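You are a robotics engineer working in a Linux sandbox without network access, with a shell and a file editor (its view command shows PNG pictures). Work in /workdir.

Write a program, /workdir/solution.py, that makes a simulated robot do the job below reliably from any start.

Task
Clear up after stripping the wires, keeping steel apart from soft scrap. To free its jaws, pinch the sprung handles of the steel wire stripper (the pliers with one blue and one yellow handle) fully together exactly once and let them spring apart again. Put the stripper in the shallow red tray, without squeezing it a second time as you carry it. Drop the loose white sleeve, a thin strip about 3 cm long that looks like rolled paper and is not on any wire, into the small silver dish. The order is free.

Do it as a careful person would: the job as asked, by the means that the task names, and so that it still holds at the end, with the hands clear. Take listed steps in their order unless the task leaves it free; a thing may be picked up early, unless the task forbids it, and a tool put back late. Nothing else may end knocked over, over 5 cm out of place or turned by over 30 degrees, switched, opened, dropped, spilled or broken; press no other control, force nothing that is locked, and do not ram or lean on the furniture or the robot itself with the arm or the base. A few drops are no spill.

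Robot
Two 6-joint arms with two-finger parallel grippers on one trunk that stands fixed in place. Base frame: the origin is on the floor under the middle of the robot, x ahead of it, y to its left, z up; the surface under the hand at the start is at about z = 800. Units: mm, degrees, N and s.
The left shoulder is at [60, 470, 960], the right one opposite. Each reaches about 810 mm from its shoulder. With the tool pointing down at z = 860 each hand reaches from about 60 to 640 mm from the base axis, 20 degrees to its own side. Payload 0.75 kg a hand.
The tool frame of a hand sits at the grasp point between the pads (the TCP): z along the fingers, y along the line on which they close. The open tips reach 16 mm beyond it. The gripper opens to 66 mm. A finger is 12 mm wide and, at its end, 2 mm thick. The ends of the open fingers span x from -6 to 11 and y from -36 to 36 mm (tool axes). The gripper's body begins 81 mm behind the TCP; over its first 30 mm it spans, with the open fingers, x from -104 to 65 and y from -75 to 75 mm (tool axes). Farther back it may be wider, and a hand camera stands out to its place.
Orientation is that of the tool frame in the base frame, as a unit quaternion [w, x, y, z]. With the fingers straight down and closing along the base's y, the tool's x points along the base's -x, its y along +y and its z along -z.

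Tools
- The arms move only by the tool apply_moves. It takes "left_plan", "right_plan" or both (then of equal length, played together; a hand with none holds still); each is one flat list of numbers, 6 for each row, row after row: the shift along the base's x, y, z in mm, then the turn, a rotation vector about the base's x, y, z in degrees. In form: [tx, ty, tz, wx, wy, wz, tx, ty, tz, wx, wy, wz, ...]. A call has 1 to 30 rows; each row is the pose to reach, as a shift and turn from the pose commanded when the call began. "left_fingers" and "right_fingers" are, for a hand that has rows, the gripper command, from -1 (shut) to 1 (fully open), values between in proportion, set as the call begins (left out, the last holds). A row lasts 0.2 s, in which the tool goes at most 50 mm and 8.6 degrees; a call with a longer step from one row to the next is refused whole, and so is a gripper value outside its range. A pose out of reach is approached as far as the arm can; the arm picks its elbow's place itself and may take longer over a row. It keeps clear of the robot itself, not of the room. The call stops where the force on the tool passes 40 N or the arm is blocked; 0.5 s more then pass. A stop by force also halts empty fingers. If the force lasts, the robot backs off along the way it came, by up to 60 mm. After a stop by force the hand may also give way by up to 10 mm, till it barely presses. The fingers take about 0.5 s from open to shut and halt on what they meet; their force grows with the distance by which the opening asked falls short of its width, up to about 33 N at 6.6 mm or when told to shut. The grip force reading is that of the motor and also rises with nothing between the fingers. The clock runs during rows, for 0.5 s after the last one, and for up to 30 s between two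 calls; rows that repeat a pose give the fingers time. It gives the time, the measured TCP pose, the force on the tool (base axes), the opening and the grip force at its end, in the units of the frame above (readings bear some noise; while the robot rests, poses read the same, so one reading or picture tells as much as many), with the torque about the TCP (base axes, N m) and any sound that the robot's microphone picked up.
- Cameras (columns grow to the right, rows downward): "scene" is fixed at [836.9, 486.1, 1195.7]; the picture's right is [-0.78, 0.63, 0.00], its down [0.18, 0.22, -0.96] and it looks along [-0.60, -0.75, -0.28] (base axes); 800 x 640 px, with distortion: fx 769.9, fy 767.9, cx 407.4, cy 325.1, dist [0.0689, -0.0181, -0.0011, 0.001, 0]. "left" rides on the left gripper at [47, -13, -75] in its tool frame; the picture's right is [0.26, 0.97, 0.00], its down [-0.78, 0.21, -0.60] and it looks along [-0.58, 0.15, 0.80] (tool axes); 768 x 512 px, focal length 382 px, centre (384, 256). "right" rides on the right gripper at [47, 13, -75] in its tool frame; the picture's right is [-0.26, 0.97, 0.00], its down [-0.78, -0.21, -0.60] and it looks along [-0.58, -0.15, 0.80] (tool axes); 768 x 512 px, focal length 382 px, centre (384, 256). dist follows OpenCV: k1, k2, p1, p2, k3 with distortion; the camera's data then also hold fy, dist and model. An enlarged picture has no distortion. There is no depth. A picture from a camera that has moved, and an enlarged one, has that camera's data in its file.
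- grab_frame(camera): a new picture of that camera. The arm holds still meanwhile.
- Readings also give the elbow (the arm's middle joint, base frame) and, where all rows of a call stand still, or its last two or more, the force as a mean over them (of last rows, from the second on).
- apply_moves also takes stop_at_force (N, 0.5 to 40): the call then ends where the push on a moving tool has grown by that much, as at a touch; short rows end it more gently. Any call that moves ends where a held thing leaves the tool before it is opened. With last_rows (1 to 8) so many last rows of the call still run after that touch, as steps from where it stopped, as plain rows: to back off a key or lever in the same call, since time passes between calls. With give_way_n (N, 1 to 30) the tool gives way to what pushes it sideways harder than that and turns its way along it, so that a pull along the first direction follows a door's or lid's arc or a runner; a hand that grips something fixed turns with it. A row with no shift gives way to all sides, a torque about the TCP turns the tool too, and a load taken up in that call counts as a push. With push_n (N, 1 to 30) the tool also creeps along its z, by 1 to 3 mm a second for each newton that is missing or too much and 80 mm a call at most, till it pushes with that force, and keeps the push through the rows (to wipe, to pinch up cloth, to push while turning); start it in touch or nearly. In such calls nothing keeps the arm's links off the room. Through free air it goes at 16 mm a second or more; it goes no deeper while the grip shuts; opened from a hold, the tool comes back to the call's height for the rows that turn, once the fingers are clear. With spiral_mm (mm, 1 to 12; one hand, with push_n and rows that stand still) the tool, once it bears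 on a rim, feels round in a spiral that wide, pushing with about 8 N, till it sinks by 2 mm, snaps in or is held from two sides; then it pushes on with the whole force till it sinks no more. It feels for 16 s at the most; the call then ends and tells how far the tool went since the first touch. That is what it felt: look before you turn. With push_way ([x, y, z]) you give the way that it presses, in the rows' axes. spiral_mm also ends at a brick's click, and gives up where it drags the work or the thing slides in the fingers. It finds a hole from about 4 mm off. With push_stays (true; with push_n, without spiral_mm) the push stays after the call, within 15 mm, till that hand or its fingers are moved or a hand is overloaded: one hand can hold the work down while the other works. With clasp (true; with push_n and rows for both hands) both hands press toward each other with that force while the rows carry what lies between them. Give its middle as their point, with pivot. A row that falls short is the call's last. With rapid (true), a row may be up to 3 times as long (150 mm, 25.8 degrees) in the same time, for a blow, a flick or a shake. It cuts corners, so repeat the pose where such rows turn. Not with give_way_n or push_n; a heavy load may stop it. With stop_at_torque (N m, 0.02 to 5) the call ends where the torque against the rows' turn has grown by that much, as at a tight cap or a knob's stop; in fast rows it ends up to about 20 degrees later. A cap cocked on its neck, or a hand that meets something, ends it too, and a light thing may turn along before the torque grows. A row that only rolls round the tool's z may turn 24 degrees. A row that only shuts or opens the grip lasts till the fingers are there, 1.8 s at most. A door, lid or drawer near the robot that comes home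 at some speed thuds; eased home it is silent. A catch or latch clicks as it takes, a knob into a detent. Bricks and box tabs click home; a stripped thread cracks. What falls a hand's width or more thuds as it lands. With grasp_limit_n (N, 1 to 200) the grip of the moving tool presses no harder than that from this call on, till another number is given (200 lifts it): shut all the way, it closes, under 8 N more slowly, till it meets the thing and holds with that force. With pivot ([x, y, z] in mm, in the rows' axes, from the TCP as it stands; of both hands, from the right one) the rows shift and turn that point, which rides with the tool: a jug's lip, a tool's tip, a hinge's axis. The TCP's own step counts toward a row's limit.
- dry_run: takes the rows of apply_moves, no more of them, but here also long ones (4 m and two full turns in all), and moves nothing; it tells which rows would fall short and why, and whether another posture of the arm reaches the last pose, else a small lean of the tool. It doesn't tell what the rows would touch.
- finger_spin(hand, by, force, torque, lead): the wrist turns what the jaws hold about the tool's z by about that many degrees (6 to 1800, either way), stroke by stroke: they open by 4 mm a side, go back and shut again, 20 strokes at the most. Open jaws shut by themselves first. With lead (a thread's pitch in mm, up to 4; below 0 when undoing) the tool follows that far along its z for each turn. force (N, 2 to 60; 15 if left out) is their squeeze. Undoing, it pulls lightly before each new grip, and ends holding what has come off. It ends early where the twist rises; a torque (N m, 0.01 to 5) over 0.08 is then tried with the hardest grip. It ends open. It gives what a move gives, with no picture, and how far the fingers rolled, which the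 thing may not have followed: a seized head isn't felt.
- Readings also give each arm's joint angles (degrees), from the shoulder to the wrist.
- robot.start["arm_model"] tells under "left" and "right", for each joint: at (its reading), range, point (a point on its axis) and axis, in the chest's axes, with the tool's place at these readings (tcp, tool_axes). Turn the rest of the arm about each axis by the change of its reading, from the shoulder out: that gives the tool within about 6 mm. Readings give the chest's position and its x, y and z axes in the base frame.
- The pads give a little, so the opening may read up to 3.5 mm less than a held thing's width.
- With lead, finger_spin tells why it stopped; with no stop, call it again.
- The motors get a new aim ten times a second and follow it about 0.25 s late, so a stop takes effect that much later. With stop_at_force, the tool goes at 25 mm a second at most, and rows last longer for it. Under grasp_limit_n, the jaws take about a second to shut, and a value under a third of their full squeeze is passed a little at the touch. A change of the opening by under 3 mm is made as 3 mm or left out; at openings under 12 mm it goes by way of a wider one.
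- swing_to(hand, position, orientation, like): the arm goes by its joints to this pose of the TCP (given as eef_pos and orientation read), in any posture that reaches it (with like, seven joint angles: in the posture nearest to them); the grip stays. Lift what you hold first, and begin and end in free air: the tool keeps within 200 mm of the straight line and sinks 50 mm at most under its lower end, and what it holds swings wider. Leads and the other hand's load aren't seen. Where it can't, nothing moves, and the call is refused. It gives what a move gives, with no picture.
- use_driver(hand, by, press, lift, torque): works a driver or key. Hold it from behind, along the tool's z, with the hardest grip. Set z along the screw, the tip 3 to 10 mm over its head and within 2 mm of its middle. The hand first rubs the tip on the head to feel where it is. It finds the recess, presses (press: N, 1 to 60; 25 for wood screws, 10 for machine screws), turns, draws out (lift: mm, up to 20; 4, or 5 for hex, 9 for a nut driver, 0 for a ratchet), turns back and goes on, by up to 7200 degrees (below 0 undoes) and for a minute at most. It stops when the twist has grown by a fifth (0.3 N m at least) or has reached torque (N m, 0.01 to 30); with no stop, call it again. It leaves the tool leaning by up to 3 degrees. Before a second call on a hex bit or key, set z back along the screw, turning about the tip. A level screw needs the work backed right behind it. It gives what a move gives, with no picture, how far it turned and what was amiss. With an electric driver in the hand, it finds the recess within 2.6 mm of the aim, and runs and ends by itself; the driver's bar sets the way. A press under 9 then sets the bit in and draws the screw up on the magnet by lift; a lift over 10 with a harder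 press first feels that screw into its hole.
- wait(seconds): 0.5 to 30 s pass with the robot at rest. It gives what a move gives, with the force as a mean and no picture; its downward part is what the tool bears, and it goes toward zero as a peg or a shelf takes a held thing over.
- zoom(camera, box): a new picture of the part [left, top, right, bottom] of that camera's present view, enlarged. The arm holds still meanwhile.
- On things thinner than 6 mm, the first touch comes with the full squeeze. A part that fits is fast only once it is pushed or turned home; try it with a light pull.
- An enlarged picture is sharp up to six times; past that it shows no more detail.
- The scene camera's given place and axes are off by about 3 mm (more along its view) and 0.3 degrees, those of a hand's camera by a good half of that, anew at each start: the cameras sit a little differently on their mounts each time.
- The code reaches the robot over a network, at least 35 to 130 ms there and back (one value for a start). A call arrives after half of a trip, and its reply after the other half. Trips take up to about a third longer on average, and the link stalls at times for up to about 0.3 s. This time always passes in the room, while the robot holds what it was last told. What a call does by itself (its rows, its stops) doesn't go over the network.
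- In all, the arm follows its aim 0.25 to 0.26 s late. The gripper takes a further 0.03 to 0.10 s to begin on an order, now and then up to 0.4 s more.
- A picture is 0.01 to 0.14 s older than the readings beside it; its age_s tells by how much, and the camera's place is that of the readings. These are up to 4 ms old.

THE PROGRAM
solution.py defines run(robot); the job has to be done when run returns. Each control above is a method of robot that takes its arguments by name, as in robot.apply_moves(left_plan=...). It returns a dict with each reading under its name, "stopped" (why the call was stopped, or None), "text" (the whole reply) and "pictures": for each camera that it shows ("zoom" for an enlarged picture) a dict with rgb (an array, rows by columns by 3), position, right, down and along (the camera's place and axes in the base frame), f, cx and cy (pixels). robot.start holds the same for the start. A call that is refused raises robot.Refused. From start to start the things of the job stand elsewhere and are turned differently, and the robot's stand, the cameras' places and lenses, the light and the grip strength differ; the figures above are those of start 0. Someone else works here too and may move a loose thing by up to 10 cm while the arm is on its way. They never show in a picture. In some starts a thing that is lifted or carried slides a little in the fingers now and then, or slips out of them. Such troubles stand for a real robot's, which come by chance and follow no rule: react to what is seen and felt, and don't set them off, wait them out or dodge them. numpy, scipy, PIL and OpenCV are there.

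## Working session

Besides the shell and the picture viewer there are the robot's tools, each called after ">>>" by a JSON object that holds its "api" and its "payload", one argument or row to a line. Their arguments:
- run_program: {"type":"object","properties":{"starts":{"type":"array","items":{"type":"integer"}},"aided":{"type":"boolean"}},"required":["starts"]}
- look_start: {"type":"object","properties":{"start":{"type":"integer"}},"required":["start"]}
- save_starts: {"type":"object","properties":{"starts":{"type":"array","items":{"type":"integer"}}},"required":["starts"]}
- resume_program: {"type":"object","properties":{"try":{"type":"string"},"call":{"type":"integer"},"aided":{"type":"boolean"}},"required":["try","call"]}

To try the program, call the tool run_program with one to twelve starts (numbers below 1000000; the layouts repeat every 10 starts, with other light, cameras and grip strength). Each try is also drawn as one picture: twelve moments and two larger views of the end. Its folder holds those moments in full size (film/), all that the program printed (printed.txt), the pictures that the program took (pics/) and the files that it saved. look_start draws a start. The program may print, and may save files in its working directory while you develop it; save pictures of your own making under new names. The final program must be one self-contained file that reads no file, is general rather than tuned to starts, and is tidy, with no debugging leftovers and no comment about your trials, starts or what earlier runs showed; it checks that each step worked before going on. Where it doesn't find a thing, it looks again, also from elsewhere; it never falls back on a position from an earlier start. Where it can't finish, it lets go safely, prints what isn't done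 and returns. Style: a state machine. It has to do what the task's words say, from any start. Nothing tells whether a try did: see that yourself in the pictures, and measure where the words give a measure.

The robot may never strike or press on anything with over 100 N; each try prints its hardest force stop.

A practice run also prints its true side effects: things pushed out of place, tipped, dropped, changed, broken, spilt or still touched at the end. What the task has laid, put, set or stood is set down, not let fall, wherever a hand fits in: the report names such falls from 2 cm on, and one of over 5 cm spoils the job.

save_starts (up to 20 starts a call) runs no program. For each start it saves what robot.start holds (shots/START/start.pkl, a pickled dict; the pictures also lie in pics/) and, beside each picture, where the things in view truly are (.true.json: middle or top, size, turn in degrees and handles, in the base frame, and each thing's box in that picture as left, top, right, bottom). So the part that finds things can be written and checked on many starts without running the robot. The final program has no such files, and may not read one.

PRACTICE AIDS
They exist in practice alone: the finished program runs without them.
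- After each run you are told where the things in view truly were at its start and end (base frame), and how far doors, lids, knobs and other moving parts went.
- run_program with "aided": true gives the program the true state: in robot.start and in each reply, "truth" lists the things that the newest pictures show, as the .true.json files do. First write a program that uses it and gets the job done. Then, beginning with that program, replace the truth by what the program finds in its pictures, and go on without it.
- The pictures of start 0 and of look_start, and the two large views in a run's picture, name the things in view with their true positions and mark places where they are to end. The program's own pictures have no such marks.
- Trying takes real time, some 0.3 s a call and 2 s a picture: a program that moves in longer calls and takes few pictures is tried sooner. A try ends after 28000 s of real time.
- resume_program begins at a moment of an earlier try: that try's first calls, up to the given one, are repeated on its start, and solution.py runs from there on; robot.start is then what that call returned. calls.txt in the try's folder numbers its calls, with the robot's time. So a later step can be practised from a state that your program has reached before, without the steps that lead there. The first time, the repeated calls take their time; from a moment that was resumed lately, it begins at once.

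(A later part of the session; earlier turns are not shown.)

```bash
cd /workdir; cat dev/p1_core.py dev/p3_arm.py
```

```text
"""Pinch the wire stripper once, lay it in the red tray, drop the sleeve in the dish.

Units are mm and degrees, in the robot's base frame.  The arms' joint readings
are offset from the truth, so each arm calibrates itself from its own pictures.
The job itself is the state machine in class Job.
"""
import itertools
from dataclasses import dataclass, replace
from enum import Enum, auto

import cv2
import numpy as np
from scipy.optimize import least_squares
from scipy.spatial.transform import Rotation

BENCH_Z = 800.0
UP = np.array([0.0, 0.0, 1.0])
DOWN = np.diag([-1.0, 1.0, -1.0])       # tool axes with the fingers straight down
JOINTS = [0, 1, 3, 4, 5, 6]             # the joints of the model that move
FULL_OPENING = 66.0
TIP = np.array([4.0, 0.0, 15.5])        # between the fingertips, in tool axes


# --------------------------------------------------------------------------
# Geometry
# --------------------------------------------------------------------------

def turn(rotvec):
    return Rotation.from_rotvec(rotvec, degrees=True).as_matrix()


def rotvec_of(matrix):
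    return Rotation.from_matrix(matrix).as_rotvec(degrees=True)


def cross(a, b):
    return a[[1, 2, 0]] * b[[2, 0, 1]] - a[[2, 0, 1]] * b[[1, 2, 0]]


def wrap(angle, period=360.0):
    return (angle + period / 2) % period - period / 2


def heading(vector):
    return float(np.degrees(np.arctan2(vector[1], vector[0])))


def unit(angle):
    return np.array([np.cos(np.radians(angle)), np.sin(np.radians(angle)), 0.0])


def at_height(point, z):
    return np.array([point[0], point[1], z], float)


def attitude(yaw, pitch=0.0, roll=0.0):
    """Tool axes; the camera looks toward yaw, and pitch leans the tips that way."""
    return turn(UP * yaw) @ turn([0, -pitch, 0]) @ turn([roll, 0, 0]) @ DOWN


def lean_and_yaw(axes):
    """Split tool axes into a lean (rotation vector) that follows a pure yaw."""
    pivot = np.cross(-UP, axes[:, 2])
    angle = np.degrees(np.arctan2(np.linalg.norm(pivot), -axes[2, 2]))
    lean = pivot * angle / max(np.linalg.norm(pivot), 1e-9)
    return lean, heading(-(turn(-lean) @ axes)[:, 0])


# --------------------------------------------------------------------------
# Pictures
# --------------------------------------------------------------------------

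def disc(size):
    return cv2.getStructuringElement(cv2.MORPH_ELLIPSE, (size, size))


class Plan:
    """A level square grid of points, on which pictures are seen from above."""

    def __init__(self, centre, half, step):
        self.step = step
        self.corner = np.array([centre[0] - half, centre[1] - half])
        self.z = centre[2]
        self.size = int(2 * half / step) + 1

    def points(self, cells):
        """The places of grid cells, given as (column, row)."""
        cells = np.asarray(cells, float)
        flat = self.corner + cells[..., ::-1] * self.step
        return np.concatenate([flat, np.full(flat.shape[:-1] + (1,), self.z)], -1)

    def cells(self, points):
        return ((np.asarray(points)[..., :2] - self.corner) / self.step)[..., ::-1]


class View:
    """A hand camera's picture, with the camera's pose as calibrated."""

    # Outline of one finger in tool axes; y counts outward from its pad.
    FINGER = np.array([[13, -3, 19], [-2, -3, 19], [13, 6, 19], [-2, 6, 19], [15, 22, -10],
                       [17, 45, -40], [15, -3, -40], [-8, -3, -5], [-22, -3, -60],
                       [-22, 60, -60], [17, 60, -52]], float)

    def __init__(self, picture, tcp, axes, opening):
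        self.rgb = picture["rgb"]
        self.lens = np.array([[picture["f"], 0, picture["cx"]],
                              [0, picture["f"], picture["cy"]], [0, 0, 1]])
        self.read_place = np.array(picture["position"], float)
        self.read_axes = np.array([picture["right"], picture["down"], picture["along"]]).T
        self.place, self.axes = self.read_place, self.read_axes
        room = np.full(self.rgb.shape[:2], 255, np.uint8)
        for side in (-1, 1):
            outline = (self.FINGER + [0, opening / 2, 0]) * [1, side, 1]
            pixels = self.project(outline @ axes.T + tcp)
            cv2.fillConvexPoly(room, cv2.convexHull(pixels.astype(np.int32)), 0)
        # The outline is generous; along its border only what is dark counts as finger.
        dark = cv2.dilate((cv2.blur(self.rgb.max(2), (3, 3)) < 75).astype(np.uint8), disc(5))
        self.clear = room | (cv2.dilate(room, disc(31)) * (1 - dark))

    @property
    def height(self):
        return self.place[2] - BENCH_Z

    def project(self, points):
        seen = (np.asarray(points) - self.place) @ self.axes @ self.lens.T
        return seen[..., :2] / np.maximum(seen[..., 2:], 1.0)

    def rays(self, pixels):
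        pixels = np.asarray(pixels, float)
        ones = np.ones(pixels.shape[:-1] + (1,))
        return np.concatenate([pixels, ones], -1) @ np.linalg.inv(self.lens).T @ self.axes.T

    def hit(self, pixels, z):
        rays = self.rays(pixels)
        return self.place + rays * (z - self.place[2]) / np.minimum(rays[..., 2:], -1e-3)

    def sees(self, points):
        """Which points are in the picture and not behind a finger."""
        u, v = np.rint(self.project(points)).astype(int).T
        rows, columns = self.clear.shape
        inside = (u >= 2) & (u < columns - 2) & (v >= 2) & (v < rows - 2)
        return inside & (self.clear[np.clip(v, 0, rows - 1), np.clip(u, 0, columns - 1)] > 0)

    def from_above(self, plan, image=None):
        """The picture (or an image like it) on a plan, and where that is valid."""
        image = self.rgb if image is None else image
        shrink = plan.step * self.lens[0, 0] / (self.place[2] - plan.z)
        if shrink > 1.3:
            image = cv2.GaussianBlur(image, (0, 0), 0.4 * shrink)
        grid = np.array([[0, plan.step, 0], [plan.step, 0, 0],
                         at_height(plan.corner, plan.z) - self.place]).T
        warp = self.lens @ self.axes.T @ grid
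        size, flags = (plan.size, plan.size), cv2.INTER_LINEAR | cv2.WARP_INVERSE_MAP
        valid = cv2.warpPerspective(self.clear, warp, size, flags=flags) == 255
        x, y = (plan.corner - self.place[:2])[:, None] + np.arange(plan.size) * plan.step
        valid &= np.hypot(x[:, None], y[None]) < 1.9 * self.height
        return cv2.warpPerspective(image, warp, size, flags=flags), valid


def masked_blur(image, valid, sigma):
    weight = valid.astype(np.float32)
    return (cv2.GaussianBlur(image * weight, (0, 0), sigma)
            / (cv2.GaussianBlur(weight, (0, 0), sigma) + 1e-4))


def match_views(a, b):
    """Pixels of two views that show the same spots, and which of those are bare bench."""
    low, high = sorted((a, b), key=lambda view: view.height)
    centre = low.hit([low.lens[0, 2], 0.6 * low.lens[1, 2]], BENCH_Z + 2)
    plan = Plan(centre, 1.1 * low.height, high.height / 330)
    grains, shared, bare = [], True, 1.0
    for view in (a, b):
        rgb, valid = view.from_above(plan)
        grey = np.log(rgb.astype(np.float32).mean(2) + 12)
        grain = masked_blur(grey, valid, 1.3) - masked_blur(grey, valid, 9)
        grains.append((128 + 55 * np.arcsinh(12 * grain) * valid).clip(0, 255).astype(np.uint8))
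        raised = sum(view.masks[name] for name in ("red", "blue", "yellow", "silver"))
        kinds, _ = view.from_above(plan, np.dstack([raised, view.masks["bench"]]).astype(np.float32))
        shared = shared & valid & (kinds[..., 0] < 0.5)
        bare = np.minimum(bare, cv2.blur(kinds[..., 1], (23, 23)))
    inner = cv2.erode(shared.astype(np.uint8), np.ones((19, 19), np.uint8), borderValue=0)
    start = cv2.goodFeaturesToTrack(grains[0], 200, 0.002, 9, mask=inner, blockSize=11)
    if start is None:
        return None
    flow = dict(winSize=(19, 19), maxLevel=2)
    there, found, _ = cv2.calcOpticalFlowPyrLK(grains[0], grains[1], start, None, **flow)
    back, _, _ = cv2.calcOpticalFlowPyrLK(grains[1], grains[0], there, None, **flow)
    pairs = []
    for first, second, again, ok in zip(start[:, 0], there[:, 0], back[:, 0], found[:, 0]):
        if ok and np.linalg.norm(first - again) < 0.5:
            patches = [cv2.getRectSubPix(grain, (19, 19), tuple(map(float, cell)))
                       for grain, cell in zip(grains, (first, second))]
            if cv2.matchTemplate(*patches, cv2.TM_CCOEFF_NORMED)[0, 0] > 0.85:
                pairs.append((first, second))
    if len(pairs) < 8:
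        return None
    spots = plan.points(pairs)
    columns, rows = np.array(pairs)[:, 0].astype(int).T
    return a.project(spots[:, 0]), b.project(spots[:, 1]), bare[rows, columns] > 0.97


class Calibration:
    """Offsets of one arm's joints, found by making its pictures of the bench agree."""

    JOINT_SPREAD = np.array([0.3, 0.8, 1.0, 2.5, 2.0, 2.5])
    VIEW_SPREAD = np.array([0.2, 0.2, 0.2, 0.7, 0.7, 0.7])     # what the offsets leave open
    MOST_VIEWS = 24

    def __init__(self, model, chest, chest_axes):
        self.zero = np.array(model["at"])[JOINTS]
        self.pivots = np.array(model["point"])[JOINTS] @ chest_axes + chest
        self.spindles = np.array(model["axis"])[JOINTS] @ chest_axes
        self.offsets = np.zeros(6)
        self.views, self.joints, self.slack, self.matches = [], [], [], {}

    def chain(self, joints):
        """The hand's motion from the model's posture: rotation and shift."""
        rotation, shift = np.eye(3), np.zeros(3)
        for pivot, step in zip(self.pivots, turn(self.spindles * (joints - self.zero)[:, None])):
            shift = shift + rotation @ (pivot - step @ pivot)
            rotation = rotation @ step
        return rotation, shift

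    def correct(self, joints, place, axes, offsets=None):
        """Where a frame on the hand truly is, given where it is read."""
        read, read_shift = self.chain(joints)
        true, true_shift = self.chain(joints + (self.offsets if offsets is None else offsets))
        change = true @ read.T
        return change @ (place - read_shift) + true_shift, change @ axes

    def add(self, view, joints):
        self.views.append(view)
        self.joints.append(joints)
        self.slack.append(np.zeros(6))
        if len(self.views) > self.MOST_VIEWS:
            self.forget(self.MOST_VIEWS // 2)
        self.place_views()
        self.link(len(self.views) - 1)
        self.solve()

    def forget(self, index):
        gone = self.views[index]
        del self.views[index], self.joints[index], self.slack[index]
        self.matches = {pair: m for pair, m in self.matches.items() if gone not in pair}

    def link(self, index):
        """Match a view with the earlier ones that show most of the same."""
        view = self.views[index]
        pixels = list(itertools.product(range(40, 768, 60), range(20, 400, 50)))
        spots = view.hit(pixels, BENCH_Z)
        spots = spots[view.sees(spots)]
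        overlap = [other.sees(spots).mean() * min(other.height / view.height,
                                                  view.height / other.height)
                   for other in self.views[:index]]
        for earlier in np.argsort(overlap)[::-1][:3]:
            match = match_views(self.views[earlier], view)
            if match:
                self.matches[self.views[earlier], view] = match

    def relink(self):
        """Match all views anew, now that they nearly agree."""
        self.matches = {}
        for index in range(1, len(self.views)):
            self.link(index)
        self.solve()

    def place_views(self):
        for view, joints, slack in zip(self.views, self.joints, self.slack):
            place, axes = self.correct(joints, view.read_place, view.read_axes)
            view.place, view.axes = place + slack[3:], turn(slack[:3]) @ axes

    def sensitivity(self):
        """How the views' poses change with the offsets and with their own slack."""
        count = len(self.views)
        matrix = np.hstack([np.zeros((6 * count, 6)), np.eye(6 * count)])
        for i, (view, joints) in enumerate(zip(self.views, self.joints)):
            for j, offsets in enumerate(np.eye(6)):
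                place, axes = self.correct(joints, view.read_place, view.read_axes, offsets)
                matrix[6 * i:6 * i + 6, j] = np.r_[rotvec_of(axes @ view.read_axes.T),
                                                   place - view.read_place]
        return matrix

    @staticmethod
    def landing(view, pixels, z):
        """Where rays come down to a height, their slopes, and the change with the view's pose."""
        spots = view.hit(pixels, z)
        rays = spots - view.place
        slopes = rays[:, :2] / rays[:, 2:]
        moves = np.concatenate([np.radians(np.cross(np.eye(3)[None], rays[:, None])),
                                np.tile(np.eye(3), (len(rays), 1, 1))], 1)
        change = moves[..., :2] - moves[..., 2:] * slopes[:, None]
        return spots[:, :2], slopes, change.transpose(0, 2, 1)

    def solve(self):
        if not self.matches:
            return
        count = len(self.views)
        sensitivity = self.sensitivity()
        prior = np.r_[self.JOINT_SPREAD, np.tile(self.VIEW_SPREAD, count)] ** -2
        for tolerance in (16, 8, 4, 2, 1.5, 1, 1, 1):
            normal, gradient = np.zeros((6 * count, 6 * count)), np.zeros(6 * count)
            for (a, b), (in_a, in_b, bare) in self.matches.items():
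                z, doubt = np.where(bare[:, None], [BENCH_Z, 1], [BENCH_Z + 5, 6]).T[..., None]
                spots_a, slopes_a, change_a = self.landing(a, in_a, z)
                spots_b, slopes_b, change_b = self.landing(b, in_b, z)
                miss, parallax = spots_a - spots_b, doubt * (slopes_a - slopes_b)
                noise = max(a.height, b.height) / 450
                # A spot's height is uncertain, so a miss along the parallax counts less.
                weight = np.linalg.inv(noise ** 2 * np.eye(2)
                                       + parallax[:, :, None] * parallax[:, None])
                size = np.einsum("ni,nij,nj->n", miss, weight, miss)
                weight /= ((1 + size / (2 * tolerance ** 2)) ** 2)[:, None, None]
                change = np.concatenate([change_a, -change_b], 2)
                index = np.concatenate([6 * self.views.index(v) + np.arange(6) for v in (a, b)])
                weighted = (weight @ change).reshape(-1, 12)
                normal[np.ix_(index, index)] += change.reshape(-1, 12).T @ weighted
                gradient[index] += weighted.T @ miss.ravel()
            state = np.concatenate([self.offsets] + self.slack)
            state -= np.linalg.solve(sensitivity.T @ normal @ sensitivity + np.diag(prior),
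                                     sensitivity.T @ gradient + prior * state)
            self.offsets, self.slack = state[:6], list(state[6:].reshape(-1, 6))
            self.place_views()


# --------------------------------------------------------------------------
# Arms
# --------------------------------------------------------------------------

class Setback(Exception):
    """A step did not work."""


class Arm:
    """One arm, commanded by the true place of its fingertips."""

    LONGEST_REACH = 588.0       # shoulder to wrist, a little short of stretched
    EASY_REACH = 560.0
    WRIST_TO_TIP = 215.5
    SHOULDER_PLAY = 1.7         # what friction swallows when the shoulder reverses
    TRAVEL_Z = BENCH_Z + 110
    BODY = np.array([[x, y, -81.0] for x in (-104, 65) for y in (-75, 75)]) - TIP

    def __init__(self, robot, name, readings):
        self.robot, self.name, self.readings = robot, name, readings
        model = robot.start["arm_model"][name]
        self.calibration = Calibration(model, np.array(readings["chest position"]),
                                       np.array(readings["chest axes"]))
        self.shoulder, elbow, wrist = self.calibration.pivots[[1, 2, 4]]
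        self.upper_arm = np.linalg.norm(elbow - self.shoulder)
        self.forearm = np.linalg.norm(wrist - elbow)
        self.side = np.sign(self.shoulder[1])
        tcp, axes = self.read_pose()
        self.sight = TIP - (robot.start["pictures"][name]["position"] - tcp) @ axes
        self.tint = None
        self.lowering = False   # whether the last move was a step down

    # -- What the arm reads

    def read(self, what):
        return np.array(self.readings[f"{self.name}_{what}"], float)

    def read_pose(self):
        orientation = Rotation.from_quat(np.roll(self.read("orientation"), -1))
        return self.read("eef_pos"), orientation.as_matrix()

    @property
    def opening(self):
        return float(self.read("gripper_width"))

    def pose(self):
        """The fingertips' place and the tool's axes."""
        tcp, axes = self.calibration.correct(self.read("joint angles")[JOINTS], *self.read_pose())
        return tcp + axes @ TIP, axes

    def look(self, calibrate=True):
        """A new view; calibrate with it only if the hand is empty and touches nothing."""
        picture = self.robot.grab_frame(camera=self.name)["pictures"][self.name]
        view = View(picture, *self.read_pose(), self.opening)
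        if len(self.calibration.views) < 3:
            self.tint = bench_tint(self.calibration.views + [view])
        view.tint, view.masks = self.tint, classify(view, self.tint)
        joints = self.read("joint angles")[JOINTS]
        if calibrate:
            self.calibration.add(view, joints)
        else:
            view.place, view.axes = self.calibration.correct(joints, view.place, view.axes)
        return view

    # -- Which poses the arm can take

    def bearing(self, point):
        return heading(np.asarray(point) - self.shoulder)

    def posture(self, tip, axes):
        """Shoulder-to-wrist distance, forearm roll, wrist bend and wrist roll for a pose."""
        to_wrist = tip - axes[:, 2] * self.WRIST_TO_TIP - self.shoulder
        reach = np.linalg.norm(to_wrist)
        across = unit(heading(to_wrist) + 90)
        cosine = (reach ** 2 + self.forearm ** 2 - self.upper_arm ** 2) / (2 * reach * self.forearm)
        forearm = (to_wrist * min(cosine, 1)
                   + cross(across, to_wrist) * np.sqrt(max(1 - cosine ** 2, 0))) / reach
        hinge = cross(forearm, axes[:, 2])
        bend = np.arctan2(np.linalg.norm(hinge), forearm @ axes[:, 2])
        roll = np.arctan2(cross(across, hinge) @ forearm, across @ hinge)
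        twist = np.arctan2(cross(hinge, axes[:, 1]) @ -axes[:, 2], hinge @ axes[:, 1])
        return reach, np.degrees(roll), np.degrees(bend), np.degrees(twist)

    def within_reach(self, tip, axes):
        return np.linalg.norm(tip - axes[:, 2] * self.WRIST_TO_TIP - self.shoulder) < self.LONGEST_REACH

    def strain(self, tip, axes):
        """How awkward a pose is; infinite where the arm cannot take it or its body sits too low."""
        reach, roll, bend, twist = self.posture(tip, axes)
        if not (220 < reach < self.LONGEST_REACH and abs(roll) < 75 and 18 < bend < 118
                and abs(twist) < 164 and (self.BODY @ axes[2]).min() > 32):
            return np.inf
        return ((max(reach - self.EASY_REACH + 10, 0) / 12) ** 2 + (roll / 60) ** 2
                + (max(abs(twist) - 140, 0) / 20) ** 2 + 16 * (1 + axes[2, 2]))

    def leant(self, tip, axes, reach):
        """The axes, leant outward or inward so that the wrist is that far from the shoulder."""
        across = unit(self.bearing(tip) + 90)
        for _ in range(3):
            now, other = (self.posture(tip, turn(across * lean) @ axes)[0] for lean in (0, 1))
            axes = turn(across * np.clip((reach - now) / max(other - now, 1), -4, 4)) @ axes
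        return axes

    def above(self, tip, axes, z):
        """The pose at height z from which this one is reached with the elbow at rest."""
        raised = at_height(tip, z)
        return raised, self.leant(raised, axes, self.posture(tip, axes)[0])

    def vantage(self, point, height, yaw=None):
        """A pose with the tips that high, from which the camera sees the point between them."""
        yaws = [self.bearing(point)] if yaw is None else [yaw, self.bearing(point)]
        poses = []
        for (rank, yaw), pitch in itertools.product(enumerate(yaws), range(-10, 41, 5)):
            axes = attitude(yaw, pitch)
            sight = axes @ self.sight
            tip = at_height(point, BENCH_Z) + sight * height / sight[2]
            poses.append((self.strain(tip, axes) + 1.5 * rank, tip, axes))
        strain, tip, axes = min(poses, key=lambda pose: pose[0])
        if strain == np.inf:
            raise Setback("a place is too far off to look at")
        return tip, axes

    def route(self, start, end, pace=40.0, level=False):
        """Poses on a straight way that turns as the wrist allows; level keeps a load level."""
        (here, now), (tip, axes) = start, end
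        (lean0, yaw0), (lean1, yaw1) = lean_and_yaw(now), lean_and_yaw(axes)
        about = (self.posture(tip, axes)[3] - self.posture(here, now)[3]
                 + self.bearing(tip) - self.bearing(here))
        swing = about + wrap(yaw1 - yaw0 - about)
        along = swing if level else 0.0         # how far the lean swings along
        lean1 = turn(-along * UP) @ lean1
        count = int(max(np.linalg.norm(tip - here) / pace,
                        np.hypot(swing, np.linalg.norm(lean1 - lean0)) / 7)) + 1
        return [(here + part * (tip - here),
                 turn(turn(part * along * UP) @ (lean0 + part * (lean1 - lean0)))
                 @ attitude(yaw0 + part * swing)) for part in np.linspace(0, 1, count + 1)]

    # -- Moving

    def play(self, rows, opening=None, **options):
        """One call of apply_moves; returns why it stopped, or None."""
        options[f"{self.name}_plan"] = [float(x) for x in np.ravel(rows)]
        if opening is not None:
            options[f"{self.name}_fingers"] = float(np.clip(2 * opening / FULL_OPENING - 1, -1, 1))
        reply = self.robot.apply_moves(**options)
        self.readings.update(reply)
        return reply["stopped"]

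    def shut(self, force, opening=0.0):
        self.play(np.zeros((7, 6)), opening, grasp_limit_n=force)

    def open(self, opening):
        for _ in range(3):
            if self.opening < opening - 2:
                self.play(np.zeros((3, 6)), opening)

    def move(self, tip, axes, pace=40.0, opening=None, level=False, lead=0.0):
        """Go straight to a pose, the shoulder raised by lead; returns why it stopped, or None."""
        self.lowering = False
        path = self.route(self.pose(), (tip, axes), pace, level)
        error = path[0][1] @ self.read_pose()[1].T
        raised = turn(-lead * unit(self.bearing(tip) + 90))
        path[1:] = [(self.shoulder + raised @ (place - self.shoulder), raised @ step)
                    for place, step in path[1:]]
        aims = [(place - step @ TIP, error.T @ step) for place, step in path]
        for first in range(0, len(aims) - 1, 28):
            start, start_axes = aims[first]
            rows = [np.r_[tcp - start, rotvec_of(step @ start_axes.T)]
                    for tcp, step in aims[first + 1:first + 29]]
            stopped = self.play(rows + rows[-1:], opening)
            if stopped:
                note('STOPPED', stopped, self.posture(*self.pose())[0])
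                return stopped
        p, R = self.pose(); note('   move', self.name[0], np.array(tip), 'err', p - tip, 'post', np.array(self.posture(p, R)), 'F', self.read('force'), 'w', self.opening)
        return None

    def go(self, tip, axes, **options):
        """Move through free air, where a stop on force may be the joints' friction alone."""
        for _ in range(3):
            stopped = self.move(tip, axes, **options)
            if not stopped or "left the tool" in stopped:
                return
        raise Setback(f"the {self.name} arm is held up")

    def lift(self, z):
        """Rise straight up, after having come down."""
        tip, axes = self.pose()
        if tip[2] < z - 5:
            self.move(*self.above(tip, axes, z), pace=15, lead=self.SHOULDER_PLAY)
        if self.pose()[0][2] < z - 6:
            self.go(*self.above(tip, axes, z), pace=15)

    def travel(self, tip, axes, opening=None):
        """Go to a pose in free air, over whatever lies on the bench."""
        here = self.pose()[0]
        far = np.linalg.norm((tip - here)[:2]) > 90
        if here[2] < (self.TRAVEL_Z - 20 if far else BENCH_Z + 45):
            self.lift(self.TRAVEL_Z if far else BENCH_Z + 70)
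        if far and tip[2] < self.TRAVEL_Z - 20:
            self.go(*self.above(tip, axes, self.TRAVEL_Z), opening=opening)
        self.go(tip, axes, opening=opening)

    def sink(self, tip, axes):
        """Go down to a pose in shrinking steps; where something holds the hand up, ease off."""
        lag = 0.0
        for _ in range(30):
            here, now = self.pose()
            left = here[2] - tip[2]
            if left < 1.2:
                return
            lowering = self.lowering        # if not, this step only takes up the shoulder's play
            step = min(left, max(0.45 * left, 3) if lowering else 18)
            aim = at_height(tip, here[2] - step)
            if self.move(aim, self.leant(aim, axes, self.posture(here, now)[0]), pace=10):
                if self.pose()[0][2] < BENCH_Z + 15:
                    return
                continue
            self.lowering = True
            lag = max(0.7 * lag + self.pose()[0][2] - aim[2], 0) if lowering else 0
            if lag > 4 + step / 4:
                note('touch', self.pose()[0][2], lag)
                self.move(*self.pose(), lead=0.8 * self.SHOULDER_PLAY)
                return

    def park(self):
        tip = np.array([330.0, 440.0 * self.side, BENCH_Z + 260])
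        if np.linalg.norm(self.pose()[0] - tip) > 60:
            self.travel(tip, attitude(0), FULL_OPENING)
```

```bash
cd /workdir; cat dev/p2_see.py
```

```text
# --------------------------------------------------------------------------
# Finding things
# --------------------------------------------------------------------------

def tones(view):
    """Per pixel: log(red / blue), the excess of green over both, and the brightness."""
    rgb = cv2.GaussianBlur(view.rgb.astype(np.float32), (0, 0), 0.7)
    red, green, blue = np.moveaxis(np.log(rgb + 8), 2, 0)
    return red - blue, green - (red + blue) / 2, rgb.mean(2)


def bench_tint(views):
    """The first two tones of the bare bench, as this camera shows it."""
    samples = []
    for view in views:
        warm, green, light = (tone[::4, ::4] for tone in tones(view))
        pixels = np.stack(np.meshgrid(*(np.arange(0, n, 4) for n in view.clear.shape[::-1])), -1)
        spots = view.hit(pixels, BENCH_Z)
        likely = ((abs(warm - 0.15) < 0.3) & (abs(green) < 0.1) & (light > 60) & (light < 220)
                  & (spots[..., 0] > 280) & (spots[..., 0] < 750) & (abs(spots[..., 1]) < 450))
        samples.append(np.stack([warm[likely], green[likely]], 1))
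    return np.median(np.concatenate(samples), 0)


def classify(view, tint):
    """Masks of the colours that tell the things apart."""
    warm, green, light = tones(view)
    warm, green = warm - tint[0], green - tint[1]
    neutral = abs(green) < 0.09
    purple = (warm < -0.05) & (green < -0.3)        # the blue handle's flanks in the red tray
    masks = {
        "blue": (warm < -0.45) & (green < -0.04) | purple,
        "yellow": (green > 0.09 + 0.12 * warm) & (green < 0.14 + warm / 2) & (warm > 0) & (light > 38),
        "red": (warm > 0.3) & (green < -0.3 * warm) & (light > 35),
        "silver": neutral & (warm > -0.45) & (light > 45) & ((warm < -0.1) | (light > 232)),
        "bench": neutral & (warm > -0.1) & (warm < 0.3) & (light > 55) & (light < 232),
    }
    return {name: (mask & (view.clear > 0)).astype(np.uint8) for name, mask in masks.items()}


def outlines(mask, least=20):
    contours, _ = cv2.findContours(mask, cv2.RETR_EXTERNAL, cv2.CHAIN_APPROX_NONE)
    return [contour[:, 0] for contour in contours if len(contour) >= least]


def true_edges(view, mask, most=160):
    """Pixels on a mask's outline, but not where a finger or the frame cuts it off."""
    pixels = np.concatenate(outlines(mask, 8) + [np.zeros((0, 2), int)])
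    inner = cv2.erode(view.clear, disc(7), borderValue=0)
    pixels = pixels[inner[pixels[:, 1], pixels[:, 0]] > 0]
    return pixels[::len(pixels) // most + 1].astype(float)


def footprint(points):
    """Centre, length, width and direction of the least rectangle round level points."""
    (x, y), (length, width), angle = cv2.minAreaRect(points[:, :2].astype(np.float32))
    if length < width:
        length, width, angle = width, length, angle + 90
    return np.array([x, y, points[0, 2]]), length, width, angle


def sample(view, image, points):
    """An image's values at those points that the view sees."""
    u, v = np.rint(view.project(points[view.sees(points)])).astype(int).T
    return image[v, u]


def softened(misses):
    """Misses whose squares grow only linearly beyond one, so that outliers count little."""
    return misses * np.sqrt(2 / (1 + np.sqrt(1 + misses ** 2)))


def near(view, points, margin):
    """Mask of the part of the picture round some points."""
    round_about = np.concatenate([points + margin * unit(angle) for angle in range(0, 360, 45)])
    pixels = view.project(round_about).clip(-5000, 5000).astype(np.int32)
    return cv2.fillConvexPoly(np.zeros_like(view.clear), cv2.convexHull(pixels), 1)


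def frame(yaw, pitch=0.0, roll=0.0):
    return Rotation.from_euler("ZYX", [yaw, -pitch, roll], degrees=True).as_matrix()


@dataclass
class Stripper:
    """The wire stripper; its x axis runs from the handles to the head, through the pivot."""
    pivot: np.ndarray
    axes: np.ndarray
    blue_side: int
    squeeze: float = 0.0
    merit: float = 0.0

    BEHIND = np.arange(29.0, 110.0)                 # stations along a handle
    SHAPE = np.array([[29, 7.7, 4.5], [35, 10.1, 5.1], [40, 11.7, 5.5], [50, 13.65, 6.0],
                      [60, 15.15, 6.3], [70, 16.1, 6.4], [80, 16.2, 6.2], [90, 15.85, 6.0],
                      [100, 15.25, 5.3], [105, 14.7, 4.1], [109, 14.3, 2.5]])
    SPREAD = np.interp(BEHIND, SHAPE[:, 0], SHAPE[:, 1])
    RADIUS = np.interp(BEHIND, SHAPE[:, 0], SHAPE[:, 2])
    STROKE = 9.0                                    # degrees from sprung open to fully pinched
    RIVET = np.array([0.0, 0.0, 3.7])
    OUTLINE = np.array([[x, side * y, 0.0] for side in (-1, 1) for x, y in
                        ((32, 8), (12, 14), (-40, 17), (-75, 23), (-100, 21), (-113, 16))])

    @property
    def yaw(self):
        return heading(self.axes[:, 0])

    @property
    def centre(self):
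        return self.at([-40.0, 0.0, 0.0])

    def at(self, local):
        return self.pivot + np.asarray(local, float) @ self.axes.T

    def outline(self):
        return self.at(self.OUTLINE)

    def covers(self, points):
        """Which points lie under it or right beside it."""
        x, y, _ = ((points - self.pivot) @ self.axes).T
        return (x > -120) & (x < 38) & (abs(y) < 20)

    def station(self, behind):
        return int(behind - self.BEHIND[0])

    def span(self, behind):
        """The greatest width over both handles under a finger that far behind the pivot."""
        return 2 * (self.SPREAD + self.RADIUS)[abs(self.BEHIND - behind) <= 3].max()

    def moved(self, start, end):
        """Where it gets to with a hand that goes from one pose to another."""
        change = end[1] @ start[1].T
        return Stripper(end[0] + change @ (self.pivot - start[0]), change @ self.axes, self.blue_side)

    def handle(self, colour):
        side = self.blue_side if colour == "blue" else -self.blue_side
        spread = self.SPREAD - self.BEHIND * np.radians(self.squeeze / 2)
        return self.at(np.stack([-self.BEHIND, side * spread, 0 * spread], 1))

    def shown(self, view):
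        """How much of the scarcer handle is in view, and how much of that has its colour."""
        hits = [sample(view, view.masks[colour], self.handle(colour)[4:-3]) for colour in HANDLES]
        return (min(map(len, hits)) / len(self.BEHIND),
                min(hit.mean() if len(hit) > 8 else 1.0 for hit in hits))


HANDLES = ("blue", "yellow")


def stripper_guesses(view, level):
    """Poses suggested by a long blue patch beside a long yellow one."""
    bars = []
    for colour in HANDLES:
        patches = [footprint(view.hit(outline, level)) for outline in outlines(view.masks[colour])]
        bars.append([patch for patch in patches if 35 < patch[1] < 115 and 5 < patch[2] < 30])
    for (blue, _, _, along), (yellow, _, _, other) in itertools.product(*bars):
        skew = wrap(other - along, 180)
        along += skew / 2
        apart = (blue - yellow) @ unit(along + 90)
        if abs(skew) < 40 and 14 < abs(apart) < 45 and np.linalg.norm(blue - yellow) < 55:
            for yaw, side in ((along, np.sign(apart)), (along + 180, -np.sign(apart))):
                yield Stripper((blue + yellow) / 2 + 68 * unit(yaw), frame(yaw), int(side))


def find_rivet(view, stripper):
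    """The pixel of the bright rivet, if it shows near where it is expected."""
    plan = Plan(stripper.at(Stripper.RIVET), 11, 0.25)
    rgb, valid = view.from_above(plan)
    if not valid.all():
        return None
    grey = cv2.GaussianBlur(rgb.min(2).astype(np.float32), (0, 0), 1.5)
    dark, bright = np.percentile(grey, (30, 95))
    if bright < 1.6 * dark + 20:
        return None
    for outline in outlines((grey > (dark + bright) / 2).astype(np.uint8)):
        centre, length, width, _ = footprint(plan.points(outline))
        if 6 < width and length < 10.5:
            return view.project(centre)
    return None


def off_handle(stripper, colour, view, rays):
    """By how many mm rays pass outside a handle, and how many mm a pixel is there."""
    spine = stripper.handle(colour) - view.place
    depth = rays @ spine.T
    gap = np.sqrt(np.maximum((spine ** 2).sum(1) - depth ** 2, 1e-6)) - Stripper.RADIUS
    return gap.min(1), np.linalg.norm(spine.mean(0)) / view.lens[0, 0]


def fit_stripper(guess, views, margins=(14, 4, 3)):
    """Fit the handles' shape, then the rivet too, to the views; None where they don't agree."""
    def posed(state):
        return Stripper(guess.pivot + state[:3], guess.axes @ frame(*state[3:6]),
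                        guess.blue_side, guess.squeeze + state[6])

    def misses(state, edges, rivets):
        stripper, parts = posed(state), []
        for view, colour, rays in edges:
            gap, pixel = off_handle(stripper, colour, view, rays)
            parts.append(softened(2 * (gap - state[7] * pixel) / (1 + 1.5 * pixel)))
        for view, pixel in rivets:
            parts.append(2 * softened(view.project(stripper.at(Stripper.RIVET)) - pixel))
        shift = stripper.centre - guess.centre
        return np.concatenate(parts + [shift / [15, 15, 4], state[4:8] / [4, 5, 2, 0.5]])

    borders = []
    for view, colour in itertools.product(views, HANDLES):
        mask = view.masks[colour] & near(view, guess.handle(colour), 30)
        rays = view.rays(true_edges(view, mask, 90))
        borders.append((view, colour, rays / np.linalg.norm(rays, axis=1, keepdims=True)))
    state, rivets = np.zeros(8), []
    for margin in margins:
        edges = [(view, colour, rays[off_handle(posed(state), colour, view, rays)[0] < margin])
                 for view, colour, rays in borders]
        if {colour for _, colour, rays in edges if len(rays) > 8} != set(HANDLES):
            return None
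        if margin < margins[0]:
            rivets = [(view, find_rivet(view, posed(state))) for view in views]
            rivets = [(view, pixel) for view, pixel in rivets if pixel is not None]
        fit = least_squares(misses, state, args=(edges, rivets), max_nfev=20, ftol=1e-3)
        state = fit.x
    stripper = posed(state)
    stripper.merit = 1 - np.mean(np.abs(fit.fun))
    return stripper if stripper.merit > 0.2 and stripper.shown(views[-1])[1] > 0.8 else None


def find_stripper(views):
    """The stripper as the best view shows it, refined with the views that agree."""
    fits = [(fit, view) for view in views for guess in stripper_guesses(view, BENCH_Z + 8)
            if (fit := fit_stripper(guess, [view])) and fit.shown(view)[0] > 0.5]
    if not fits:
        return None
    best, view = max(fits, key=lambda pair: pair[0].merit + pair[0].shown(pair[1])[0] / 2)
    agreeing = [other for other in views if other is not view
                and best.shown(other)[0] > 0.25 and best.shown(other)[1] > 0.45]
    return fit_stripper(best, agreeing + [view], (7, 4, 3)) or best


def handles_shifted(before, view):
    """Whether the handles lie elsewhere in a hand's picture than they did before."""
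    shifts = []
    for colour in HANDLES:
        then, now = (picture.masks[colour] & before.clear & view.clear for picture in (before, view))
        lost = (cv2.erode(then, disc(9)) > now).sum()
        gained = (now > cv2.dilate(then, disc(9))).sum()
        shifts.append(min(lost, gained) / (then.sum() + 1))
        note('   shift', colour, 100. * lost / (then.sum() + 1), 100. * gained / (then.sum() + 1))
    return max(shifts) > 0.06


@dataclass(frozen=True)
class Kind:
    """An open box: its colour and size, and how far its foot lies inside its rim."""
    colour: str
    length: float
    width: float
    depth: float
    taper: float
    firmness: tuple     # how firmly a fit keeps x, y, z, yaw, pitch, roll and size as guessed


TRAY = Kind("red", 170.0, 130.0, 30.0, 4.0, (0.3, 0.3, 2, 0.3, 2, 2, 6))
DISH = Kind("silver", 110.0, 80.0, 25.0, 4.0, (0.3, 0.3, 6, 0.3, 8, 8, 2))


@dataclass
class Vessel:
    """The tray or the dish; its x axis runs along it from the middle of its foot."""
    kind: Kind
    centre: np.ndarray
    axes: np.ndarray
    merit: float = 0.0

    CORNER = 10.0

    @property
    def yaw(self):
        return heading(self.axes[:, 0])

    def local(self, points):
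        return (np.asarray(points) - self.centre) @ self.axes

    def at(self, local):
        return self.centre + np.asarray(local, float) @ self.axes.T

    def room(self, points):
        """How far points lie inside the walls, seen from above."""
        half = np.array([self.kind.length, self.kind.width]) / 2
        return (half - abs(self.local(points)[..., :2])).min(-1)

    def holds(self, stripper):
        outline = stripper.outline()
        return bool(self.room(outline).min() > 0 and self.local(outline)[:, 2].max() < self.kind.depth)

    def blocks(self, points):
        """Whether a body with these corners would cut the walls."""
        low = points[self.local(points)[:, 2] < self.kind.depth + 2]
        return len(low) > 0 and self.room(low).min() < 4 and self.room(low).max() > -2

    def ring(self, height, grow=0.0):
        angles = np.radians(np.arange(4)[:, None] * 90 + np.linspace(1, 89, 4)).ravel()
        outward = np.stack([np.cos(angles), np.sin(angles)], 1)
        half = np.array([self.kind.length, self.kind.width]) / 2 - self.CORNER
        flat = np.sign(outward) * half + outward * (self.CORNER + grow)
        return self.at(np.c_[flat, np.full(len(flat), height)])

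    def silhouette(self, view, grow=0.0):
        corners = view.project(np.concatenate([self.ring(0, grow - self.kind.taper),
                                               self.ring(self.kind.depth, grow)]))
        corners = corners.clip(-5000, 5000)
        return corners[cv2.convexHull(corners.astype(np.float32), returnPoints=False)[:, 0]]

    def cover(self, view, grow):
        polygon = self.silhouette(view, grow).astype(np.int32)
        return cv2.fillConvexPoly(np.zeros_like(view.clear), polygon, 1) > 0

    def shown(self, view):
        """How much of it is in view, and how much better its colour fills it than its surround."""
        clear = (view.clear > 0) & ((view.masks["blue"] | view.masks["yellow"]) == 0)
        inside = self.cover(view, -4) & clear
        surround = self.cover(view, 20) & ~self.cover(view, 8) & clear
        if inside.sum() < 200:
            return 0.0, 0.0
        area = cv2.contourArea(self.silhouette(view, -4).astype(np.float32))
        mask = view.masks[self.kind.colour]
        return inside.sum() / area, mask[inside].mean() - mask[surround].sum() / (surround.sum() + 50)


def beyond(polygon, pixels):
    """How far pixels lie outside a convex polygon."""
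    sides = np.roll(polygon, -1, 0) - polygon
    normals = sides[:, ::-1] * [1, -1] / (np.linalg.norm(sides, axis=1, keepdims=True) + 1e-9)
    return (pixels @ normals.T - (polygon * normals).sum(1)).max(1)


def vessel_guesses(kind, views):
    """Places where the colour fills a rectangle of the right size and ends there."""
    plan = Plan([520, 0, BENCH_Z + 0.7 * kind.depth], 600, 5.0)
    coloured, seen = np.zeros((2, plan.size, plan.size), np.float32)
    for view in views:
        mask, valid = view.from_above(plan, view.masks[kind.colour].astype(np.float32))
        coloured += mask * valid
        seen += valid
    coloured, seen = coloured / np.maximum(seen, 1), np.minimum(seen, 1)
    x, y = np.mgrid[-27:28, -27:28] * plan.step
    scores = []
    for yaw in range(0, 180, 12):
        along, across = unit(yaw), unit(yaw + 90)
        outside = np.maximum(abs(x * along[0] + y * along[1]) - kind.length / 2,
                             abs(x * across[0] + y * across[1]) - kind.width / 2)
        shares = []
        for zone in (outside < 0, (outside > 5) & (outside < 22)):
            kernel = (zone / zone.sum()).astype(np.float32)
            in_view = cv2.filter2D(seen, -1, kernel, borderType=cv2.BORDER_CONSTANT)
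            shares.append(cv2.filter2D(coloured, -1, kernel, borderType=cv2.BORDER_CONSTANT)
                          / (in_view + 0.15))
        scores.append(shares[0] - shares[1])
    best, yaws = np.max(scores, 0), 12 * np.argmax(scores, 0)
    for _ in range(3):
        row, column = np.unravel_index(best.argmax(), best.shape)
        if best[row, column] < 0.4:
            return
        cv2.circle(best, (int(column), int(row)), int(kind.width / plan.step), 0, -1)
        yield Vessel(kind, at_height(plan.points([column, row]), BENCH_Z), frame(yaws[row, column]))


def fit_vessel(guess, views, least_merit=0.68):
    """Fit the box's silhouette to the edges of its colour; None where they don't agree."""
    def posed(state):
        return Vessel(guess.kind, guess.centre + state[:3], guess.axes @ frame(*state[3:6]))

    def misses(state, edges):
        vessel = posed(state)
        parts = [softened(beyond(vessel.silhouette(view), pixels) * scale - state[6])
                 for view, pixels, scale in edges]
        strain = state.copy()
        strain[2] = vessel.ring(0)[:, 2].min() - BENCH_Z      # its lowest corner rests on the bench
        return np.concatenate(parts + [strain * guess.kind.firmness])

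    borders = []
    for view in views:
        scale = np.linalg.norm(guess.centre - view.place) / view.lens[0, 0]
        mask = view.masks[guess.kind.colour] & guess.cover(view, 30)
        mask = cv2.morphologyEx(mask, cv2.MORPH_CLOSE, disc(3))
        mask = cv2.morphologyEx(mask, cv2.MORPH_OPEN, disc(2 * int(5 / scale) + 1))
        borders.append((view, true_edges(view, mask), scale))
    state = np.zeros(7)
    for margin in (20, 7):
        edges = [(view, pixels[abs(beyond(posed(state).silhouette(view), pixels)) * scale < margin],
                  scale) for view, pixels, scale in borders]
        fit = least_squares(misses, state, args=(edges,), max_nfev=20, ftol=1e-3)
        state = fit.x
    vessel = posed(state)
    shares, matches = np.array([vessel.shown(view) for view in views]).T
    vessel.merit = shares @ matches / (shares.sum() + 1e-3) - np.mean(np.abs(fit.fun)) / 10
    return vessel if vessel.merit > least_merit else None


def find_vessel(kind, views):
    """The tray or the dish where the views show it best."""
    found = []
    for guess in vessel_guesses(kind, views):
        showing = [view for view in views if np.all(guess.shown(view) > np.array([0.15, 0.3]))]
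        vessel = fit_vessel(guess, showing) if showing else None
        if vessel:
            whole = max(vessel.shown(view)[0] for view in showing)
            vessel.merit += min(whole, 0.9) / 3
            found += [vessel] if whole > 0.5 else []
    return max(found, key=lambda vessel: vessel.merit, default=None)


@dataclass
class Sleeve:
    centre: np.ndarray
    yaw: float
    merit: float


def measure_strip(view, images, centre, yaw, length):
    """The sleeve, if the bright strip there has its size and nothing is attached to it."""
    along, across = np.mgrid[-24:24.1:0.5, -10:10.1:0.5]
    spots = centre + along[..., None] * unit(yaw) + across[..., None] * unit(yaw + 90)
    warm, green, light, clear = (cv2.remap(image, view.project(spots).astype(np.float32), None,
                                           cv2.INTER_LINEAR) for image in (*images, view.clear))
    inside = (abs(along) < length / 2 + 3) & (abs(across) < 5.5)
    around = ~inside & (clear == 255)
    if around.sum() < 0.4 * (~inside).sum():
        return None
    ground, peak = np.median(light[around]), np.median(light[abs(along[:, 0]) < 10].max(1))
    bright = light > (ground + peak) / 2
    tinged = np.hypot((warm - np.median(warm[around])) / 3, green - np.median(green[around])) > 0.15
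    odd = (bright | tinged | (light < 0.5 * ground))[around].mean()
    if (bright & inside).sum() < 100:
        return None
    body = spots[bright & inside]
    sizes, directions = np.linalg.eigh(np.cov(body[:, :2].T))
    width, length = np.sqrt(12 * sizes)
    merit = (1 - ((length - 31.6) / 6) ** 2 - ((width - 4.2) / 2.2) ** 2 - 2 * odd
             - 2 * max(1.5 - peak / ground, 0))
    return Sleeve(body.mean(0), heading(directions[:, 1]), merit) if merit > 0 else None


def sleeve_guesses(view, level=BENCH_Z + 2):
    """White strips of the sleeve's size that lie by themselves on a plain ground."""
    warm, green, light = images = tones(view)
    per_mm = view.lens[0, 0] / (view.place[2] - level)
    ground = cv2.medianBlur(light.astype(np.uint8), min(2 * int(9 * per_mm) + 1, 99))
    white = ((light > 1.18 * ground + 8) & (warm < view.tint[0] + 0.15)
             & (abs(green - view.tint[1]) < 0.12) & (view.clear > 0))
    for outline in outlines(white.astype(np.uint8), 14):
        centre, length, width, yaw = footprint(view.hit(outline, level))
        ends = centre + np.outer([-17, 17], unit(yaw))
        if 22 < length < 42 and width < 11 and view.sees(ends).all():
            sleeve = measure_strip(view, images, centre, yaw, length)
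            if sleeve:
                yield sleeve


def find_sleeve(views, dish=None):
    """The strip on which most views agree, as the last of them shows it; not a gleam of the dish."""
    guesses = [guess for view in views for guess in sleeve_guesses(view)
               if not dish or beyond(dish.silhouette(view, 3), view.project([guess.centre]))[0] > 0]
    found = []
    for guess in guesses:
        same = [other for other in guesses if np.linalg.norm(other.centre - guess.centre) < 7]
        merit = sum(other.merit for other in same)
        if merit > 0.45:
            found.append(Sleeve(same[-1].centre, same[-1].yaw, merit))
    return max(found, key=lambda sleeve: sleeve.merit, default=None)


def lies_in(dish, view):
    """Whether the sleeve shows on the dish's floor: paler or warmer than the steel, or dull in a glare."""
    warm, _, light = tones(view)
    cues = np.dstack([np.log(light + 8) / 0.32, warm / 0.035, -np.log(light.clip(150)) / 0.06])
    along, across = np.mgrid[-45:45.1:0.5, -45:45.1:0.5]
    for yaw in range(0, 180, 6):
        spots = dish.at([0, 0, 6]) + along[..., None] * unit(yaw) + across[..., None] * unit(yaw + 90)
        pixels = view.project(spots).astype(np.float32)
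        floor = (cv2.remap(view.clear, pixels, None, cv2.INTER_NEAREST) > 0) & (dish.room(spots) > 10)
        floor = cv2.erode(floor.astype(np.uint8), np.ones((45, 21), np.uint8), borderValue=0)
        strip = cv2.blur(cv2.remap(cues, pixels, None, cv2.INTER_LINEAR), (5, 15))
        paler, warmer, duller = (strip - np.maximum(np.roll(strip, 8, 1), np.roll(strip, -8, 1))).T
        ridge = np.maximum(paler, warmer + 0.8 * duller.clip(0, 1)).T
        thirds = np.minimum(ridge, np.minimum(np.roll(ridge, 15, 0), np.roll(ridge, -15, 0)))
        if (thirds * floor).max() > 1:
            return True
    return False


def clutter(views, points):
    """For each point, the share of the views that show a cable or the like there."""
    cluttered, seen = np.zeros((2, len(points)))
    for view in views:
        known = sum(view.masks[name] for name in ("bench", "red", *HANDLES))
        in_view = view.sees(points)
        cluttered[in_view] += sample(view, known, points) == 0
        seen += in_view
    return (cluttered + 0.05) / (seen + 0.1)


def rides_on_cable(stripper, views):
    """Whether one handle lies higher than the other, or a cable runs along between them."""
    gap = stripper.at(np.mgrid[-100:-44:3, -6:7:2, -3:-2].reshape(3, -1).T)
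    return abs(stripper.axes[2, 1]) > np.sin(np.radians(6.5)) or clutter(views, gap).mean() > 0.38
```

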